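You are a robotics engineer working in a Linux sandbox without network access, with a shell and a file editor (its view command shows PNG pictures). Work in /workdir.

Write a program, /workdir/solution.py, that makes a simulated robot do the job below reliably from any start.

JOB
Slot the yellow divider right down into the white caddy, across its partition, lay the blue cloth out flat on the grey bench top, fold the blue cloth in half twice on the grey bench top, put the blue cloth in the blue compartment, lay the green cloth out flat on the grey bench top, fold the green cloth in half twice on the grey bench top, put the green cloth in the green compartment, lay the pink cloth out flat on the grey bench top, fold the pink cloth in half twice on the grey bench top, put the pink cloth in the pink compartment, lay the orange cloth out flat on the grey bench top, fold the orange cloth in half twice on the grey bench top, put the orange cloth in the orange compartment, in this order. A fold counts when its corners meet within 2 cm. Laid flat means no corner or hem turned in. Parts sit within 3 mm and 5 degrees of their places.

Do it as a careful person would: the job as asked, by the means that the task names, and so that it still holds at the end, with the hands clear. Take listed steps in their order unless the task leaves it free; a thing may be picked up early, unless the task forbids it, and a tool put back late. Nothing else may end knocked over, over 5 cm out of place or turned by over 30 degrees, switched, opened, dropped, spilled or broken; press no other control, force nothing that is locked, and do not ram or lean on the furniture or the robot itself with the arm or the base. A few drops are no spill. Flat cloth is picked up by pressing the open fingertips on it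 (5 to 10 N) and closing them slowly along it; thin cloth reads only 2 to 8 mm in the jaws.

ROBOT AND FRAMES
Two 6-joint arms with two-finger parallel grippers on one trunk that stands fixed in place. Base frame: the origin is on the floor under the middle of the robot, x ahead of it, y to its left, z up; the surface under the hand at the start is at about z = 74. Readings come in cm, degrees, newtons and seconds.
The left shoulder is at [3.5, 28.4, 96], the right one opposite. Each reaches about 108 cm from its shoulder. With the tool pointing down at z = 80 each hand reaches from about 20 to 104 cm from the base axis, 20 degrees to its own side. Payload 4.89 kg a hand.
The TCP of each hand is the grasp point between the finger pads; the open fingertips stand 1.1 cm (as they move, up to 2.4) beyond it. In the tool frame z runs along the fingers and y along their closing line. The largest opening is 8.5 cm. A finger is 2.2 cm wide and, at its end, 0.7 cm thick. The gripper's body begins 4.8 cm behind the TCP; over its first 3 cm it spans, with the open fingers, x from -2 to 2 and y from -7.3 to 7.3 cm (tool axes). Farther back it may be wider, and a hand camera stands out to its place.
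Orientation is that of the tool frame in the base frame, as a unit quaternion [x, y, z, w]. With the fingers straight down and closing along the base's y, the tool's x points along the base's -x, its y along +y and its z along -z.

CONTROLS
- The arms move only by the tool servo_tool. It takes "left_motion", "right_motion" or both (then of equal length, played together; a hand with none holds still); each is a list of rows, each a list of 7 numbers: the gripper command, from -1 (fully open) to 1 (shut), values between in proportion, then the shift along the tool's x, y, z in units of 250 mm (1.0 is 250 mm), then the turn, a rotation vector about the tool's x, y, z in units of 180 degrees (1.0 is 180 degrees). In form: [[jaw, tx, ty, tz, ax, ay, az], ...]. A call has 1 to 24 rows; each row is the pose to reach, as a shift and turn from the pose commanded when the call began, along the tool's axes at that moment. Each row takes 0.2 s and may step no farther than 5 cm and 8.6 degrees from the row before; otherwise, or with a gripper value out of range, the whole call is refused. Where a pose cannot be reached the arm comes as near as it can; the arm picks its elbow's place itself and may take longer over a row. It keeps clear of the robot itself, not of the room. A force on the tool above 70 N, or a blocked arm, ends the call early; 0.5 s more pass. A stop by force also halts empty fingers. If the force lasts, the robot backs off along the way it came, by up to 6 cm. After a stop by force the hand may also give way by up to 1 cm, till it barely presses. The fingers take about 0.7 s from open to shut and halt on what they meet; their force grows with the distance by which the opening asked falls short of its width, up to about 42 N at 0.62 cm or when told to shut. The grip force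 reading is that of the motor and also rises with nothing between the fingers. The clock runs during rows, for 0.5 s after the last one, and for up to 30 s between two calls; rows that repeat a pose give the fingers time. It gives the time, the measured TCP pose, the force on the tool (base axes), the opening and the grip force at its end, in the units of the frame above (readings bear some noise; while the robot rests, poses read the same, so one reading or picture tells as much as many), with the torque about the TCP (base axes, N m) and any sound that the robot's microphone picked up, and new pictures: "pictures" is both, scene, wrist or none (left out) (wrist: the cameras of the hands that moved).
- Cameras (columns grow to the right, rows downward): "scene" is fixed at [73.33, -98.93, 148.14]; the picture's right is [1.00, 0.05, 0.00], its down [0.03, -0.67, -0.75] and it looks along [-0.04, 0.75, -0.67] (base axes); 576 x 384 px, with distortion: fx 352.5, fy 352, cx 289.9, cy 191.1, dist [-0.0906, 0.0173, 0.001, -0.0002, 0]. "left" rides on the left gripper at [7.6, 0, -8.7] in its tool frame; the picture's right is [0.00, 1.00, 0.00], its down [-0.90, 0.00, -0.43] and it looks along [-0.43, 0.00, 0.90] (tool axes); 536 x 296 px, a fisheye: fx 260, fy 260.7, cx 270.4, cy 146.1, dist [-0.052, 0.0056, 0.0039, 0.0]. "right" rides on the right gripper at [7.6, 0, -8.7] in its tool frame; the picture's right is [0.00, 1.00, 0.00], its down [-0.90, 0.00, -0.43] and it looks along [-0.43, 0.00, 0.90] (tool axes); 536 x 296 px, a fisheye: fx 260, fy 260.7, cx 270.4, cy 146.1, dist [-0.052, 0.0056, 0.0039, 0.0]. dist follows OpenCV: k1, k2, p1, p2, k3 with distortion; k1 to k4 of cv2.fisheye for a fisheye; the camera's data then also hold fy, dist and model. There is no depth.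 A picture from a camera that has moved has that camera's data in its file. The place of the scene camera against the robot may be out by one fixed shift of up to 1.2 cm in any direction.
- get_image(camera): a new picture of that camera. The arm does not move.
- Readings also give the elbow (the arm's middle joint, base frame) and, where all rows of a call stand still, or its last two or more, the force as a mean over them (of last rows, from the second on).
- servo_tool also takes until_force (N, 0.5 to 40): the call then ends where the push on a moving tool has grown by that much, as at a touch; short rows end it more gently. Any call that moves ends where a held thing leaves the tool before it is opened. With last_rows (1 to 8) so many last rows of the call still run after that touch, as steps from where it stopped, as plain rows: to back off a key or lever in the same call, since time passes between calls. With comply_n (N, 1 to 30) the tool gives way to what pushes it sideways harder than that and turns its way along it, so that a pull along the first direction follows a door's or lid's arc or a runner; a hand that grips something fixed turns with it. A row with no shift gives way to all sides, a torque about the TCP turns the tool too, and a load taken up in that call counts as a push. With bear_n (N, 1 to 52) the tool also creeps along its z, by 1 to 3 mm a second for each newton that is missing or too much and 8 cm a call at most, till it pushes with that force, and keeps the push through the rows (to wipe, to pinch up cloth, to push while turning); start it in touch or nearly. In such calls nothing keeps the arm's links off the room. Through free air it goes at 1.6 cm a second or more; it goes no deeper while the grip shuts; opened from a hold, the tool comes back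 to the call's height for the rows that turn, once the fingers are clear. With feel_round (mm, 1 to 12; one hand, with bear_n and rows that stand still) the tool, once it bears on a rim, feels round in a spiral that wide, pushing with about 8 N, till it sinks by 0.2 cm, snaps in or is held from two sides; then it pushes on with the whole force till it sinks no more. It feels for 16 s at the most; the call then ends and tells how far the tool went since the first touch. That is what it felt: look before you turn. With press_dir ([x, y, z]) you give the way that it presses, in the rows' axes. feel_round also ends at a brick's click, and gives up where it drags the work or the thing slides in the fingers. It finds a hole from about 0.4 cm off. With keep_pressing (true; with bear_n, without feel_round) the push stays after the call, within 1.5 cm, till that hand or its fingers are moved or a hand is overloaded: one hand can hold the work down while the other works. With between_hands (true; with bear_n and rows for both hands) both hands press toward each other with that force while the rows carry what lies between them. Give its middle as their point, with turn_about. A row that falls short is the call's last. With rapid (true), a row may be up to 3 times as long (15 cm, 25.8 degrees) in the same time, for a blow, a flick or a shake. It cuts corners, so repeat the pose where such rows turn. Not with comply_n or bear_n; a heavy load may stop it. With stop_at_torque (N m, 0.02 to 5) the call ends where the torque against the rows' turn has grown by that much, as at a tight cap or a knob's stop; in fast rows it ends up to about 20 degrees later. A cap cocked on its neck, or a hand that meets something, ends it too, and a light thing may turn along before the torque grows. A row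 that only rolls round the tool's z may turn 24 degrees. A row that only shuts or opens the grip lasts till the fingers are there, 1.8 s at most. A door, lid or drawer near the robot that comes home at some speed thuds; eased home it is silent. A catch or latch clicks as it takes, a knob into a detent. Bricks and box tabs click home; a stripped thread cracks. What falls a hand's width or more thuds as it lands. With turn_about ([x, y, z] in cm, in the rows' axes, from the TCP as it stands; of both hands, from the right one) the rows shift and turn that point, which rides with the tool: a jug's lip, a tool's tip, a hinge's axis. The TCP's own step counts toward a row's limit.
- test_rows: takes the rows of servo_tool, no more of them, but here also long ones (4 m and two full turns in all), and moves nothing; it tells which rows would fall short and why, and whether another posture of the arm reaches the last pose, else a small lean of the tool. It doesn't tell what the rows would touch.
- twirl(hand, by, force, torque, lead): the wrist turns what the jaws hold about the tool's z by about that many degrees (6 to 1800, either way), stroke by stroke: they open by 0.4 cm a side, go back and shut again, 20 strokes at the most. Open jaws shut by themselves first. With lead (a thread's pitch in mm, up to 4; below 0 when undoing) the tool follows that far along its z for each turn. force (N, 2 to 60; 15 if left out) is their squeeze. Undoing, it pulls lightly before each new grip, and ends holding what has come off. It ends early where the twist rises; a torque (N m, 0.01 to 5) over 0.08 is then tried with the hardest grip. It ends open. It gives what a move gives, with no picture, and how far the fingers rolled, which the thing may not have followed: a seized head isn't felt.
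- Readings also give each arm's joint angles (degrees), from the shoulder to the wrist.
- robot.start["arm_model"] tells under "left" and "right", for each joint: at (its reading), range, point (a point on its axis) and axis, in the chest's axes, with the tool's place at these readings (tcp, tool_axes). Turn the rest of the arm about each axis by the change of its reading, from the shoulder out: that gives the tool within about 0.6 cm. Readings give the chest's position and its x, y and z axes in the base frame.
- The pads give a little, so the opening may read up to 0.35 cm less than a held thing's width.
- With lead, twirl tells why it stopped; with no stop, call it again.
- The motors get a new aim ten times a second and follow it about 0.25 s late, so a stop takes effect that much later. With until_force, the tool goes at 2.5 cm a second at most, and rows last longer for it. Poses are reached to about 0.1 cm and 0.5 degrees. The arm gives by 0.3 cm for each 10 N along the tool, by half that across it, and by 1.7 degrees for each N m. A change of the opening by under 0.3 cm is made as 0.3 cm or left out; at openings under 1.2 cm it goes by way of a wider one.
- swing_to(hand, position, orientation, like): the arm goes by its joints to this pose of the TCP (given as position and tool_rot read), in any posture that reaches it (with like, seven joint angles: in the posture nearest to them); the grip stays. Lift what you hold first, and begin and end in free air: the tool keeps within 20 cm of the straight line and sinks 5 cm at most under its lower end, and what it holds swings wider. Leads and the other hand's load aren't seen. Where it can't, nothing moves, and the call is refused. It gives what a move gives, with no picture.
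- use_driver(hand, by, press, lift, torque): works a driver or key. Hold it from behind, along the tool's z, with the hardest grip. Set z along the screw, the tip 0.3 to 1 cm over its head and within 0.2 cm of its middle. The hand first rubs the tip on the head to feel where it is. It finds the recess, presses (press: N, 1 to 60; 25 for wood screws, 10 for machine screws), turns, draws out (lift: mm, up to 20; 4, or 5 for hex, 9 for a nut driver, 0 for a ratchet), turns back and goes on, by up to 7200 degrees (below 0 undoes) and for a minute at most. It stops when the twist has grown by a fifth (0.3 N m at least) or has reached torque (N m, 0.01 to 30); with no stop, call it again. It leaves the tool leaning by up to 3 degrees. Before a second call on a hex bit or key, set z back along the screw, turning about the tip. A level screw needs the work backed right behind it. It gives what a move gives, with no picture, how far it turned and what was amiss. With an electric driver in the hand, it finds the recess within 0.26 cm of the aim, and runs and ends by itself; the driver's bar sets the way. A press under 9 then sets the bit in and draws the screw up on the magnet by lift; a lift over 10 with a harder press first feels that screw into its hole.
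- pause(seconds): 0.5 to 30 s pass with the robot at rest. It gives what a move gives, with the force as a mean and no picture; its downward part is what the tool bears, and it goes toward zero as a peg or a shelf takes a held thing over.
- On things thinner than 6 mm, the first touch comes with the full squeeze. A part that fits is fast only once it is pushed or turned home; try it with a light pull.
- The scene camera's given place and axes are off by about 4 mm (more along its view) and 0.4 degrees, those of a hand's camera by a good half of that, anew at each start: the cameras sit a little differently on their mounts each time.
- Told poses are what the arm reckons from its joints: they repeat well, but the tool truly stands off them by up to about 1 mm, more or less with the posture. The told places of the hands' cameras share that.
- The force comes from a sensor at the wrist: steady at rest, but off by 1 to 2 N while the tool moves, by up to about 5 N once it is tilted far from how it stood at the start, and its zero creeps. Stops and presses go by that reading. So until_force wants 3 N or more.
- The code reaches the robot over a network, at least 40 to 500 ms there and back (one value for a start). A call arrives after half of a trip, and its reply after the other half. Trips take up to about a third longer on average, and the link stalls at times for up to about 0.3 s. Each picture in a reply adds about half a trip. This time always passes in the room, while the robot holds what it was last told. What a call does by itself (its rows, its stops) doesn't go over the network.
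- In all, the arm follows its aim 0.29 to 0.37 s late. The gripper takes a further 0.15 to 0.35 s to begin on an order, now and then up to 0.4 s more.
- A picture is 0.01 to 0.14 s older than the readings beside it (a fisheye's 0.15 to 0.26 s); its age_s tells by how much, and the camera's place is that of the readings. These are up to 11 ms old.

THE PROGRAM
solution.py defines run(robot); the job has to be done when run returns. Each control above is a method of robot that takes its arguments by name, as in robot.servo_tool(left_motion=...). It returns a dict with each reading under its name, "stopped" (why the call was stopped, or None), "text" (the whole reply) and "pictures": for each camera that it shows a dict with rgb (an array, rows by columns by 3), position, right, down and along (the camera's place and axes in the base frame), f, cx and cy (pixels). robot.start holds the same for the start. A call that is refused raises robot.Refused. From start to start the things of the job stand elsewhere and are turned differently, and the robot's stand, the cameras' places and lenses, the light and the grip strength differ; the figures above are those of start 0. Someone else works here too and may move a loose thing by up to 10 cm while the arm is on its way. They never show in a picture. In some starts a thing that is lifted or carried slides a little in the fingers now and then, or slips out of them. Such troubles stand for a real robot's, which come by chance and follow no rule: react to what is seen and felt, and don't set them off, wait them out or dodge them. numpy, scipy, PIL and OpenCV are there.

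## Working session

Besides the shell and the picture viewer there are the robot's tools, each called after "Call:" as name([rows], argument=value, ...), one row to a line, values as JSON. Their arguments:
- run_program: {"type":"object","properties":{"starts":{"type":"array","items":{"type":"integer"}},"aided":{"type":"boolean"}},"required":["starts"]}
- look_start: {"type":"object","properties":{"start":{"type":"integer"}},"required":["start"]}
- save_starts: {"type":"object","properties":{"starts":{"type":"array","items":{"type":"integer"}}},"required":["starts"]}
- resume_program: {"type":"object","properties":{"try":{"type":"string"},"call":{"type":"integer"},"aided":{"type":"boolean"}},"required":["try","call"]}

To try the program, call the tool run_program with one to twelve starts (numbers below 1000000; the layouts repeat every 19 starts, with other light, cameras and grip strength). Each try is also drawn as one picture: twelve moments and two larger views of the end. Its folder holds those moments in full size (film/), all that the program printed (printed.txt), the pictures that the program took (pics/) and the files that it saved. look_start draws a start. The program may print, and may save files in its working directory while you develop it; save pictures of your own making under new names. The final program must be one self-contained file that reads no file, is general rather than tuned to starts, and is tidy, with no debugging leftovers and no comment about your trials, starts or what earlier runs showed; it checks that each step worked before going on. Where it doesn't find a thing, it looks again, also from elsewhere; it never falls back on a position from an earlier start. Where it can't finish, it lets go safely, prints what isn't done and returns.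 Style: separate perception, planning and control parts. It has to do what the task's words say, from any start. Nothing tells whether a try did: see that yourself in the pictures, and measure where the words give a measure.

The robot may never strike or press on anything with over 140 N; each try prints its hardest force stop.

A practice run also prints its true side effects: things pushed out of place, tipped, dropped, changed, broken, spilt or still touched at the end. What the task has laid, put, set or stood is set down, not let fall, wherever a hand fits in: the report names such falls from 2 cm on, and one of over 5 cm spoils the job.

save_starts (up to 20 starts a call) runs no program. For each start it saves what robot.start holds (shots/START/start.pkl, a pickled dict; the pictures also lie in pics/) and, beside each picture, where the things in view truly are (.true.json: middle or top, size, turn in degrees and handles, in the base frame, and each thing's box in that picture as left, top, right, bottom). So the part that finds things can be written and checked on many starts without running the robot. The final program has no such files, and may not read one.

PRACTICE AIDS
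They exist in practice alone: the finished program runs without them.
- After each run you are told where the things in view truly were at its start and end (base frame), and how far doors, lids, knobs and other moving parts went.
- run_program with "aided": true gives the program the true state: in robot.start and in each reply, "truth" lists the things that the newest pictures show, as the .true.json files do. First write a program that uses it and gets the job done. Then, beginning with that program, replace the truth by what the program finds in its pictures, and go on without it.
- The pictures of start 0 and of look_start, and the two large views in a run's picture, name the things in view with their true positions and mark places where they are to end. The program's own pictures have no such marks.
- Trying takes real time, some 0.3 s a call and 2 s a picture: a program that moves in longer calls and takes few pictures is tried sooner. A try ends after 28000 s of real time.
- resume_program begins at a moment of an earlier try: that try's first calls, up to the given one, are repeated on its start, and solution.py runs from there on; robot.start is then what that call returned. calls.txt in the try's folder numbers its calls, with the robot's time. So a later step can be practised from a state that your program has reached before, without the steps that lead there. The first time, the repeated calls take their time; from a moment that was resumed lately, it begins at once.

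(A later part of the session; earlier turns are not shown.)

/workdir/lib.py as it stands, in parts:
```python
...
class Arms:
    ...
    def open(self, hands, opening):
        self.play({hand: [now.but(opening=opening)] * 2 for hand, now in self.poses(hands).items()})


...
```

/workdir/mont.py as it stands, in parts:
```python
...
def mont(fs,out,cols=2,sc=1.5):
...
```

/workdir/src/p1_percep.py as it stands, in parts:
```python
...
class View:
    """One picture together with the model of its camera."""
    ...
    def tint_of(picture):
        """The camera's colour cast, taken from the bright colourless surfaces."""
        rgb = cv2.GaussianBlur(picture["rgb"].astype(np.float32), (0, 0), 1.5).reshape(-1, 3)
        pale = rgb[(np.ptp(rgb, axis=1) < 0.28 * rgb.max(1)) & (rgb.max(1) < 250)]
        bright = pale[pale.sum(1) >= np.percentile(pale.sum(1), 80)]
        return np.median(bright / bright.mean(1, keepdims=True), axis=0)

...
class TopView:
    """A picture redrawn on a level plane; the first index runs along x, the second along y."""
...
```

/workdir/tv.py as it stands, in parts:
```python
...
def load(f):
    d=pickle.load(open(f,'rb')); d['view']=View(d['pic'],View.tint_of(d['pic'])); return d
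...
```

View /workdir/v/a.png

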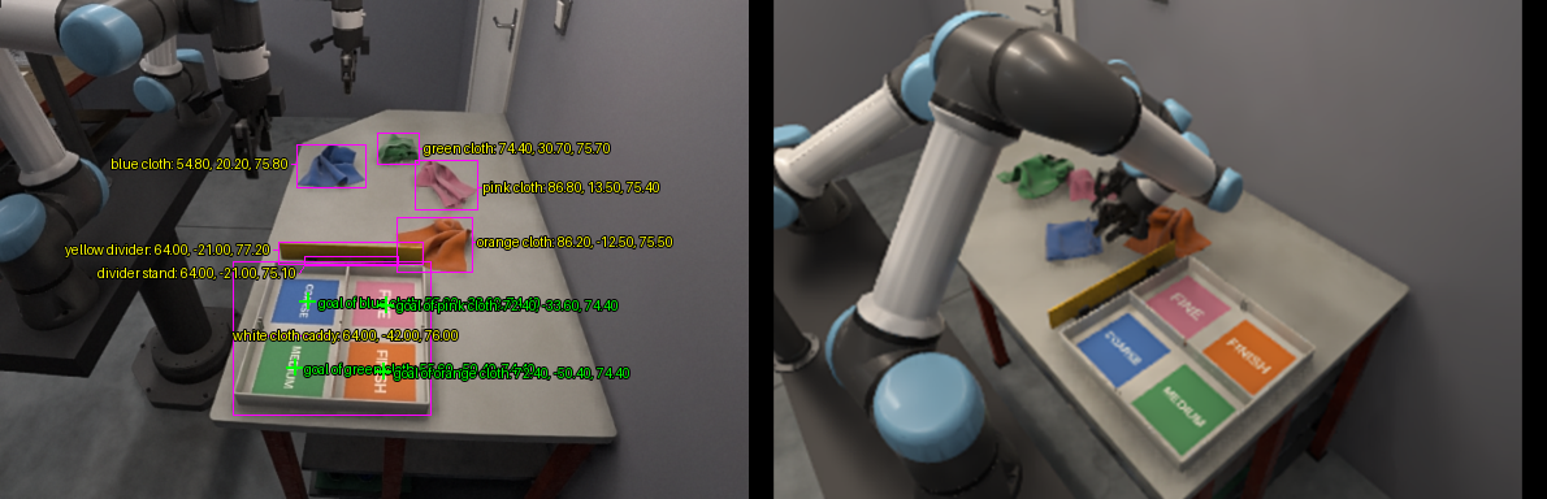

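```bash
cd /workdir && sed -n 1,76p src/p1_percep.py; cat rp.py; cat > t21.py <<'EOF'
from rp import *
T=[]
for L,z in ((0,79.7),(3,79.7),(3,74)):
    s=pickle.load(open(f'shots/{L}/start.pkl','rb')); p=s['pictures']['scene']; v=View(p,View.tint_of(p))
    top=TopView(v,z,(30,0),50,0.25); im=np.ascontiguousarray(np.uint8(np.clip(top.rgb**0.6*255,0,255))[:,:,::-1])
    for x in (10,20,30,40): cv2.line(im,(0,int((x+20)*4)),(25,int((x+20)*4)),(0,0,255),1); cv2.line(im,(190,int((x+20)*4)),(210,int((x+20)*4)),(0,0,255),1)
    T.append(np.ascontiguousarray(im[::-1,::-1]))
mont(T,'v/a.png',3,1)
EOF
ls shots | head -30 | tr '\n' ' '; python3 t21.py
```

```text
# ======================================================================================
# Perception
# ======================================================================================

# Hue, hue tolerance, least saturation and least brightness of each colour, with the bench balanced to white.
COLOURS = {"blue": (222, 17, 0.3, 0.42), "green": (135, 35, 0.17, 0.17), "pink": (336, 22, 0.17, 0.25),
           "orange": (17, 13, 0.33, 0.3), "yellow": (43, 11, 0.38, 0.17)}


class View:
    """One picture together with the model of its camera."""

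    def __init__(self, picture, tint, mount_error=None):
        self.data = picture
        self.place(np.zeros(6) if mount_error is None else mount_error)
        rgb = picture["rgb"].astype(np.float32) / np.float32(tint)
        hsv = cv2.cvtColor(cv2.GaussianBlur(rgb, (0, 0), 1.0), cv2.COLOR_RGB2HSV)
        grey = hsv[..., 2][hsv[..., 1] < 0.12]
        self.rgb = rgb / np.float32(max(np.percentile(grey, 90), 40.0) if grey.size else 180.0)

    @staticmethod
    def tint_of(picture):
        """The camera's colour cast, taken from the bright colourless surfaces."""
        rgb = cv2.GaussianBlur(picture["rgb"].astype(np.float32), (0, 0), 1.5).reshape(-1, 3)
        pale = rgb[(np.ptp(rgb, axis=1) < 0.28 * rgb.max(1)) & (rgb.max(1) < 250)]
        bright = pale[pale.sum(1) >= np.percentile(pale.sum(1), 80)]
        return np.median(bright / bright.mean(1, keepdims=True), axis=0)

    def place(self, mount_error):
        """Sets the camera's pose: the told one, shifted and turned in the camera's own axes."""
        axes = np.array([self.data[key] for key in ("right", "down", "along")], float)
        self.position = np.asarray(self.data["position"], float) + mount_error[:3] @ axes
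        self.axes = Rotation.from_rotvec(mount_error[3:], degrees=True).as_matrix() @ axes

    def project(self, points):
        d = self.data
        k = d["dist"]
        q = (np.asarray(points, float) - self.position) @ self.axes.T
        radius = np.hypot(q[..., 0], q[..., 1]) + 1e-9
        angle = np.arctan2(radius, q[..., 2])
        if d["model"] == "fisheye":
            bent = angle * np.polyval([k[3], k[2], k[1], k[0], 1], angle ** 2)
        else:
            plain = np.tan(np.minimum(angle, 1.2))
            bent = plain * np.polyval([k[4], k[1], k[0], 1], plain ** 2)
        return q[..., :2] * (bent / radius)[..., None] * [d["f"], d["fy"]] + [d["cx"], d["cy"]]

    def sees(self, pixels, margin=2):
        rows, columns = self.rgb.shape[:2]
        inside = np.all((pixels >= margin) & (pixels <= [columns - 1 - margin, rows - 1 - margin]), -1)
        if self.data["model"] == "fisheye":
            inside &= norm(pixels - [self.data["cx"], self.data["cy"]]) < columns / 2 - 8
        return inside

    def behind_fingers(self, pixels):
        """Which pixels of a hand's camera the wide open fingers cover."""
        u, v = np.moveaxis((pixels - [self.data["cx"], self.data["cy"]]) / self.data["f"], -1, 0)
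        covered = (v > 0.5) | (v > 0.13) & (abs(u) > 0.28) & (abs(u) < 0.25 + 1.8 * v)
        return covered & (self.data["model"] == "fisheye")

    def sample(self, pixels):
        pixels = pixels.astype(np.float32)
        return cv2.remap(self.rgb, pixels[..., 0], pixels[..., 1], cv2.INTER_LINEAR)

    def share_of(self, colour, points):
        """How many of the points that are in view show a colour."""
        pixels = self.project(points)
        pixels = pixels[self.sees(pixels)]
        return has_colour(cv2.cvtColor(self.sample(pixels[None]), cv2.COLOR_RGB2HSV), colour).mean() if len(pixels) else 0


def has_colour(hsv, colour):
    hue, tolerance, saturation, brightness = COLOURS[colour]
    return (abs(wrap(hsv[..., 0] - hue)) < tolerance) & (hsv[..., 1] > saturation) & (hsv[..., 2] > brightness)


import pickle,glob,sys
from lib import *
from mont import mont
def replay(d,upto=10**9):
    fs=[f for f in sorted(glob.glob(f'runs/{d}/v*.pkl')) if int(f[-8:-4])<=upto]; b=BenchMap(); tint={}
    c=np.array(pickle.load(open(fs[0],'rb'))['truth']['white cloth caddy']['centre'])
    b.solids['caddy']=rectangle(c,0,36,36); b.solids['stand']=rectangle(c+[0,21,0],0,*STAND_SIZE)
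    for f in fs:
        x=pickle.load(open(f,'rb')); v=View(x['pic'],tint.setdefault(x['cam'],View.tint_of(x['pic'])))
        if 'look_down' in x['who']: b.update(v,74)
    R=Reach(pickle.load(open('shots/0/start.pkl','rb')))
    return b,v,x['truth'],R
def mapim(r,*polys):
    im=np.dstack([np.uint8(255-80*r.hindrance)]*3); im=cv2.resize(im,None,fx=3,fy=3,interpolation=0)
    for p in polys: cv2.polylines(im,[np.int32(((p-r.bench.xy[0,0])/0.5*3+1)[:,::-1])],True,(0,0,255))
    return np.ascontiguousarray(im[150:660,270:780][::-1,::-1])
0 1 10 11 12 13 14 15 16 17 18 2 3 4 5 6 7 8 9 
```

View /workdir/v/a.png

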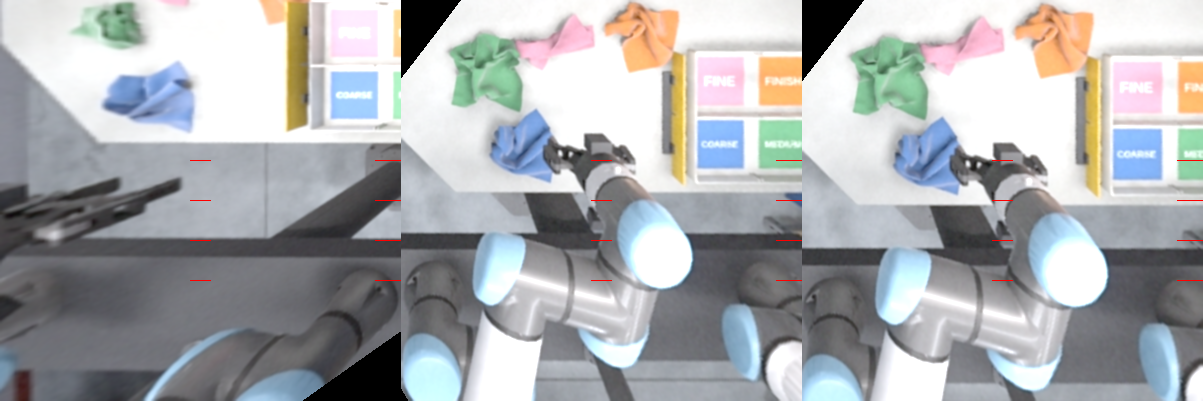

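```bash
cd /workdir && grep -n "class Placed" -B1 -A22 src/p1_percep.py; cat ed.py; cat mock.py | cut -c1-220
```

```text
130-@dataclass
131:class Placed:
132-    """Where a rigid thing is: its reference point, its turn about the vertical and how far its x axis dips."""
133-    position: np.ndarray
134-    yaw: float
135-    dip: float = 0.0
136-
137-    def to_base(self, points):
138-        return self.position + np.asarray(points, float) @ turn("ZY", [self.yaw, self.dip]).T
139-
140-    def to_own(self, points):
141-        return (np.asarray(points, float) - self.position) @ turn("ZY", [self.yaw, self.dip])
142-
143-
144-def spot_caddy(view, bench_z):
145-    """Finds the caddy roughly from the pattern of its labels; the position is that of its floor."""
146-    top = TopView(view, bench_z + CADDY_FLOOR, (65, 0), 90, 0.4)
147-    patches = []
148-    for colour in LABELS:
149-        for outline in top.outlines(top.mask(colour), 70):
150-            middle, _, length, width = bounding_box(outline)
151-            if 10 < length < 17.5 and width > 8:
152-                patches.append((colour, middle))
153-    for count in (4, 3):
def sub(f,*pairs):
    s=open(f).read()
    for a,b in pairs:
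        assert a in s,(f,a); s=s.replace(a,b)
    open(f,'w').write(s)
def between(f,a,b,new):
    s=open(f).read(); i=s.index(a); j=s.index(b,i) if b else len(s); open(f,'w').write(s[:i]+new+s[j:])
"""Kinematic stand-in for the robot: runs solution.py to catch coding slips."""
import sys,os,pickle,copy,runpy,numpy as np,cv2
from scipy.spatial.transform import Rotation as R
S=int(sys.argv[1]); start=pickle.load(open(f'/workdir/shots/{S}/start.pkl','rb'))
OFF=np.array([(0,0),(0,5),(-5,0),(-15,0),(-10,0),(-5,0),(0,10),(5,0),(0,5),(-10,5),(0,0),(0,-5),(-10,0),(5,5),(5,5),(-5,0),(-10,5),(-10,-5),(5,-10)][S])
os.makedirs('/tmp/mock',exist_ok=True); os.chdir('/tmp/mock'); sys.path.insert(0,'/workdir'); import solution as L
rng=np.random.default_rng(S)
COL=dict(blue=(70,105,185),green=(75,150,95),pink=(205,125,155),orange=(200,105,55),yellow=(200,150,30))
cad=np.array([64,-42])+OFF; W={'div':L.Placed(np.r_[cad+[0,21],77.2],0.)}
cl={c:L.rectangle(np.array(p)+OFF,a,19,11) for c,p,a in(('blue',(55,20),80),('green',(76,32),30),('pink',(86,10),70),('orange',(87,-11),100))}
def render(pic):
    v=L.View.__new__(L.View); v.data=pic; v.place(np.zeros(6)); im=np.full((pic['rgb'].shape[0]*3,pic['rgb'].shape[1]*3,3),60,np.uint8)
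    def poly(P,c,hull=False):
        Q=np.vstack([np.linspace(a,b,40) for a,b in zip(P,np.roll(P,-1,0))]); cv2.fillPoly(im,[np.round((v.project(Q)*3+1)*8).astype(np.int32)],c,cv2.LINE_8,3)
    poly(L.at_height(L.rectangle(np.array([78,0])+OFF,0,70,140),74),(180,180,180))
    for c,m in L.LABELS.items():
        poly(L.at_height(L.rectangle(cad+m,0,13,13),74.45),COL[c]); poly(L.at_height(L.rectangle(cad+m,0,1.5,7),74.45),(200,200,200))
    poly(L.at_height(L.rectangle(cad+[0,21],0,22,5),74.5),(50,50,50))
    for c,P in cl.items(): poly(L.at_height(P,74.2),COL[c])
    B=W['div'].to_base(L.BOX_CORNERS*L.DIVIDER_SIZE)
    for f in((0,1,5,4),(2,3,7,6),(1,3,7,5)): poly(B[list(f)],COL['yellow'])
    return cv2.resize(im,None,fx=1/3,fy=1/3,interpolation=cv2.INTER_AREA)
class Robot:
    class Refused(Exception): pass
    def __init__(s):
        s.shut={}; s.r=dict(start); s.start=start; s.Rm={h:R.from_quat(start[h+'_tool_rot']).as_matrix() for h in L.HANDS}
        start['truth']=[dict(name='white cloth caddy',centre=[*cad,76],yaw=0)]
        for p in start['pictures'].values(): p['rgb']=render(p)
    def servo_tool(s,**k):
        r=dict(s.r); r['stopped']=None; r['pictures']={}; n=set()
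        for h in L.HANDS:
            if h+'_motion' not in k: continue
            rows=np.array(k[h+'_motion']); n.add(len(rows)); assert 1<=len(rows)<=24 and len(n)==1 and abs(rows[:,0]).max()<=1
            p0,R0=np.array(r[h+'_position']),s.Rm[h]; pp,Rp=p0,R0; j=list(r[h+'_joint angles'])
            for row in rows:
                p=p0+R0@row[1:4]*25; Rn=R0@R.from_rotvec(row[4:]*np.pi).as_matrix(); rv=R.from_matrix(Rp.T@Rn).as_rotvec(degrees=True)
                assert np.linalg.norm(p-pp)<=5 and (np.linalg.norm(rv)<=8.6 or np.linalg.norm(rv[:2])<1e-3 and abs(rv[2])<24),(p-pp,rv)
                assert not(row[0]<1 and s.shut.get(h) and p[2]>83 and 'force' not in str(s.r.get('stopped')) and s.shut[h]=='pinch'),'opened in the air'
                s.shut[h]=row[0]==1 and ('pinch' if 'bear_n' in k and rows[0,0]<1 else s.shut.get(h) or 1)
                j[-1]+=L.SIDE[h]*L.wrap(L.heading(Rn[:,0])-L.heading(Rp[:,0])); pp,Rp=p,Rn
            s.Rm[h]=Rp; r[h+'_position']=pp.round(2).tolist(); r[h+'_tool_rot']=R.from_matrix(Rp).as_quat().tolist(); r[h+'_joint angles']=j
            r[h+'_gripper_width']=max((1-rows[-1,0])*4.25,0.6)
        r['clock']=round(r['clock']+0.2*len(rows)+0.9,1)
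        if k.get('until_force') in (4,8.5): r['right_position'][2]+=1; r['stopped']='force'
        if k.get('until_force')==3 and len(k)==3: r['stopped']='force'
        s.r=r; return r
    def test_rows(s,**k): assert all(len(v)<=24 for v in k.values()); return dict(text='ok',stopped=None)
    def pause(s,seconds): return s.r
    def get_image(s,camera):
        p=dict(start['pictures'][camera])
        if camera!='scene':
            M=s.Rm[camera]; p.update(position=s.r[camera+'_position']+M@[7.6,0,-8.7],right=M@[0,1,0],down=M@[-.903,0,-.43],along=M@[-.43,0,.903])
        p['rgb']=render(p); return dict(pictures={camera:p},truth=[dict(name=c+' cloth',centre=[*P.mean(0),74.2],own_corners=L.at_height(P,74.1).round(1).tolist(),lies_open=1,top_z=75) for c,P in cl.items()])
def hook(name,f):
    o=getattr(L.Hands,name)
    def w(self,*a,**k): r=o(self,*a,**k); f(*a); return r
    setattr(L.Hands,name,w)
BAD=0.25*(len(sys.argv)>2)
def put(p,back,l,w,c=None):
    t=p.track; m=np.mean([g.xy for g in p.grips.values()],0); c=max(cl,key=lambda c:L.depth_inside(cl[c],m))
    cl[c]=L.rectangle(t.origin[:2]-back*t.way,L.heading(t.way),l,w); W['c']=c
    if BAD and c=='green' and 'p' not in W: W['p']=1; cl['pink']=L.rectangle(np.array([66,-3])+OFF,20,22,12)
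def laid(p,*a):
    if isinstance(p,L.Stowing): put(p,p.free-6,12.7+4*(rng.random()<BAD),12.7)
    elif p.free<12: put(p,p.free-5.7,12.7+3*(rng.random()<BAD),25.3 if p.track.span>15 else 12.7)
    else: put(p,p.free-12.7,*([rng.choice([25.3,22.7]),25.3] if len(p.grips)==2 else [24,14]))
hook('lay',laid)
hook('slot',lambda *a:W.update(div=L.Placed(np.r_[cad,77.0],0.)))
def stroked(t,*a):
    if 'c' in W and 540<abs(L.area(cl[W['c']])) and rng.random()<0.5: cl[W['c']]=L.rectangle(cl[W['c']].mean(0),0,25.3,25.3)
hook('stroke',stroked)
rb=Robot(); L.run(rb); print('clock',rb.r['clock'])
```

```bash
cd /workdir && wc -l src/p*.py src/dev2.py mock.py && cat src/p0_head.py src/p3_plan.py
```

```text
   92 src/p0_head.py
  302 src/p1_percep.py
  250 src/p2_cloth.py
  170 src/p3_plan.py
  411 src/p4_clothplan.py
  126 src/p5_control.py
  239 src/p6_hands.py
  270 src/p7_job.py
   56 src/dev2.py
   72 mock.py
 1988 total
"""Slots the divider into the caddy, then lays out, folds and puts away four cloths.

Parts: geometry, perception, planning, control and the job itself. Units: cm, degrees, newtons.
"""
import contextlib
import itertools
from dataclasses import dataclass, replace
from functools import cached_property

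import cv2
import numpy as np
from scipy import ndimage
from scipy.optimize import least_squares
from scipy.spatial.transform import Rotation

HANDS = ("left", "right")
SIDE = {"left": 1.0, "right": -1.0}
OTHER = {"left": "right", "right": "left"}
CLOTHS = ("blue", "green", "pink", "orange")

NOMINAL_BENCH_Z = 74.0
FULL_OPENING = 8.5
LEAST_OPENING = 1.4  # the fingers reach narrower openings only by a slow detour
FINGERTIP = 2.4  # how far the shut fingertips stand beyond the TCP

# The caddy in its own frame, whose x runs along the divider's slot.
CADDY_SIDE, CADDY_HEIGHT, CADDY_FLOOR = 34.0, 4.0, 0.45
LABEL_SIDE = 13.0
LABELS = {"blue": (-8.4, 8.4), "green": (-8.4, -8.4), "pink": (8.4, 8.4), "orange": (8.4, -8.4)}
DIVIDER_SIZE = np.array([33.0, 0.4, 5.2])
STAND_SIZE = (22.0, 5.0)
CLOTH_SIDE = 25.5


class Trouble(Exception):
    """A step did not go as planned."""


# ======================================================================================
# Geometry
# ======================================================================================

def turn(axis, degrees):
    return Rotation.from_euler(axis, degrees, degrees=True).as_matrix()


def norm(v):
    return np.linalg.norm(v, axis=-1)


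def unit(v):
    v = np.asarray(v, float)
    return v / (norm(v)[..., None] + 1e-12)


def heading(v):
    return float(np.degrees(np.arctan2(v[1], v[0])))


def direction(degrees):
    return np.array([np.cos(np.radians(degrees)), np.sin(np.radians(degrees))])


def leftward(v):
    return np.stack([-v[..., 1], v[..., 0]], -1)


def cross(a, b):
    return a[..., 0] * b[..., 1] - a[..., 1] * b[..., 0]


def wrap(angle, period=360.0, about=0.0):
    return (angle - about + period / 2) % period - period / 2 + about


def at_height(xy, z):
    xy = np.asarray(xy, float)[..., :2]
    return np.concatenate([xy, np.full(xy.shape[:-1] + (1,), z)], -1)


def rectangle(centre, yaw, length, width):
    """The corners of a rectangle, anticlockwise."""
    u = direction(yaw)
    signs = np.array([[1, 1], [-1, 1], [-1, -1], [1, -1]]) / 2
    return np.asarray(centre)[:2] + (signs * [length, width]) @ np.array([u, leftward(u)])


def along_sides(polygon, count):
    """So many evenly spaced points on each side of a polygon."""
    return np.vstack(np.linspace(polygon, np.roll(polygon, -1, 0), count, endpoint=False))


# ======================================================================================
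# Planning
# ======================================================================================

CAMERA_IN_TOOL = np.array([7.6, 0.0, -8.7])
FINGERTIP_HALF_SIZE = np.array([1.1, 0.7])
FINGER_RISE = 1.3  # how far the fingertips draw back as they open


@dataclass(frozen=True)
class Pose:
    """A pose of a hand. At yaw 0 and lean 0 the fingers point down and close along the base's y;
    a positive lean swings them away from the hand's camera."""
    position: np.ndarray
    yaw: float = 0.0
    lean: float = 0.0
    opening: float = FULL_OPENING
    roll: float = 0.0

    @property
    def axes(self):
        return turn("ZYX", [self.yaw, -self.lean, self.roll]) @ np.diag([-1.0, 1.0, -1.0])

    @property
    def xy(self):
        return self.position[:2]

    @property
    def tips(self):
        return self.position + (FINGERTIP - FINGER_RISE * (self.opening / FULL_OPENING) ** 2) * self.axes[:, 2]

    def but(self, **changes):
        return replace(self, **changes)

    def at(self, xy=None, z=None):
        return self.but(position=at_height(self.xy if xy is None else xy, self.position[2] if z is None else z))

    def raised(self, by):
        return self.at(z=self.position[2] + by)

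    def toward(self, other, share):
        return Pose(*(a + share * (b - a) for a, b in zip(vars(self).values(), vars(other).values())))


def touching(xy, z, yaw, opening=0.0, tilt=(0.0, 0.0)):
    """The pose that has the fingertips over a place and their lowest edge at a height.

    'tilt' points the way that the wrist leans; its length is the angle.
    """
    pose = Pose(at_height(xy, z), yaw, -direction(yaw) @ tilt, opening, -leftward(direction(yaw)) @ tilt)
    edge = abs(pose.axes[2, :2]) @ (FINGERTIP_HALF_SIZE + [0, opening / 2])
    return pose.but(position=2 * pose.position - pose.tips).raised(edge)


def viewpoint(xy, z, yaw=0.0, lean=-14.0):
    """The pose that puts the hand's camera over a place, which then shows clear of the fingers."""
    pose = Pose(at_height(xy, z), yaw, lean)
    return pose.but(position=pose.position - pose.axes @ CAMERA_IN_TOOL)


class Reach:
    """A simple model of the two arms: what they reach and how near they come to each other."""

    def __init__(self, start):
        self.bench_z = NOMINAL_BENCH_Z
        self.base = {}
        for hand in HANDS:
            model = start["arm_model"][hand]
            joints = np.array(model["point"]) + start["chest position"]
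            tcp = np.array(model["tcp"]) + start["chest position"]
            sideways = np.array(model["axis"][1])
            in_plane = joints - np.outer(joints @ sideways, sideways)
            self.base[hand] = joints[0]
            self.length = norm(in_plane[3] - in_plane[1]) + norm(in_plane[4] - in_plane[3])
            self.offset = abs((joints[5] - joints[0]) @ sideways)
            self.hand_length = abs((joints[5] - tcp) @ model["axis"][6])
            self.wrist_length = abs((joints[6] - joints[5]) @ model["axis"][5])

    def wrist(self, pose):
        return pose.position - self.hand_length * pose.axes[:, 2]

    def bearing(self, hand, xy):
        """The heading of the arm's plane; the hand can turn nearly half a turn either way from it."""
        ray = np.asarray(xy)[:2] - self.base[hand][:2]
        return heading(ray) + SIDE[hand] * np.degrees(np.arcsin(min(1.0, self.offset / norm(ray))))

    def spare(self, hand, pose):
        """How much of the arm's length is left over in this pose."""
        ray = self.wrist(pose) - self.base[hand]
        forward = np.sqrt(max(norm(ray[:2]) ** 2 - self.offset ** 2, 0.0)) - self.wrist_length
        return self.length - np.hypot(forward, ray[2])

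    def reaches(self, hand, pose):
        wrist = self.wrist(pose)
        return (wrist[0] > self.base[hand][0] + 16.5 and self.spare(hand, pose) > 2.5
                and abs(pose.yaw - self.bearing(hand, wrist)) < 165)

    def allows(self, *stages):
        return all(all(self.reaches(*item) for item in poses.items()) and self.gap(self.with_rests(poses)) > 1.5
                   for poses in stages)

    def passes(self, first, last):
        """Whether the arms keep clear of each other on the straight way between two pairs of poses."""
        least = min(3.3, self.gap(first), max(self.gap(last), 1.5)) - 0.3
        return all(self.gap({hand: first[hand].toward(last[hand], share) for hand in HANDS}) > least
                   for share in np.linspace(0.1, 1, 10))

    def drawn_in(self, hand, pose):
        """The pose, moved toward the arm's base as far as it takes to reach it with ease."""
        for _ in range(60):
            if self.spare(hand, pose) > 4:
                break
            pose = pose.at(pose.xy + unit(self.base[hand][:2] - pose.xy))
        return pose

    def balls(self, hand, pose):
        """Middles and radii of balls that cover the hand, its camera, the wrist and the forearm."""
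        wrist = self.wrist(pose)
        forward = at_height(direction(self.bearing(hand, wrist)), 0)
        outward = SIDE[hand] * at_height(leftward(forward), 0)
        bend = wrist - self.wrist_length * forward
        spread = 2.0 + pose.opening / 3
        in_tool = [(0, pose.opening / 2, 0), (0, -pose.opening / 2, 0), (0, spread, -6), (0, -spread, -6),
                   CAMERA_IN_TOOL, (0, 0, -12), (0, 0, -18)]
        on_arm = [wrist, (wrist + bend) / 2, bend, bend + 6 * outward]
        on_arm += [bend + self.offset * outward - back * forward for back in (0, 8, 16)]
        middles = np.vstack([pose.position + np.array(in_tool) @ pose.axes.T, on_arm])
        return middles, np.array([2.0, 2.0, 2.8, 2.8, 3.2, 4.8, 4.8] + [5.0] * len(on_arm))

    def gap(self, poses):
        """The least distance between the two arms."""
        (a, radii_a), (b, radii_b) = (self.balls(hand, poses[hand]) for hand in HANDS)
        return float((norm(a[:, None] - b) - radii_a[:, None] - radii_b).min())

    def rest(self, hand, yaw=0.0):
        """A pose out of the way of the other hand and of its camera."""
        return Pose(at_height(self.base[hand][:2] + [40.0, SIDE[hand] * 8.0], self.bench_z + 30),
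                    float(np.clip(yaw, -120, 120)))

    def with_rests(self, poses, now=None):
        return {hand: poses.get(hand) or self.rest(hand, now[hand].yaw if now else 0.0) for hand in HANDS}

    def route(self, now, goals):
        """The stages that take the hands to goals, over the things on the bench and round each other."""
        goals = self.with_rests(goals, now)
        clear = self.bench_z + FINGERTIP + 7
        first, last = ({hand: pose.at(z=max(pose.position[2], clear)) for hand, pose in poses.items()}
                       for poses in (now, goals))
        ways = [[]] + [[{**first, hand: last[hand]}] for hand in HANDS]
        for hand in HANDS:
            aside = self.rest(hand, first[hand].yaw)
            ways.append([{**first, hand: aside}, {**last, hand: aside}])
        apart = [self.with_rests({}, poses) for poses in (first, last)]
        via = next((via for via in ways if all(map(self.passes, [first] + via, via + [last]))), apart)
        stages = [first]
        for stage in (*via, last):
            midway = {hand: stages[-1][hand].toward(stage[hand], 0.5) for hand in HANDS}
            if min(self.spare(*item) for item in midway.items()) < 2.5:
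                stages.append({hand: self.drawn_in(hand, pose) for hand, pose in midway.items()})
            stages.append(stage)
        return stages + [goals]

    def lookout(self, hand, xy, z, yaw):
        """The pose, turned as little as may be from a yaw, from which a hand looks down on a place."""
        wished = [viewpoint(xy, z, angle) for angle in range(-120, 121, 30)]
        options = [(self.drawn_in(hand, pose), pose) for pose in wished]
        return min(((norm(pose.xy - wish.xy) + abs(pose.yaw - yaw) / 30, pose) for pose, wish in options
                    if self.allows({hand: pose})), key=lambda option: option[0], default=(np.inf, None))
```

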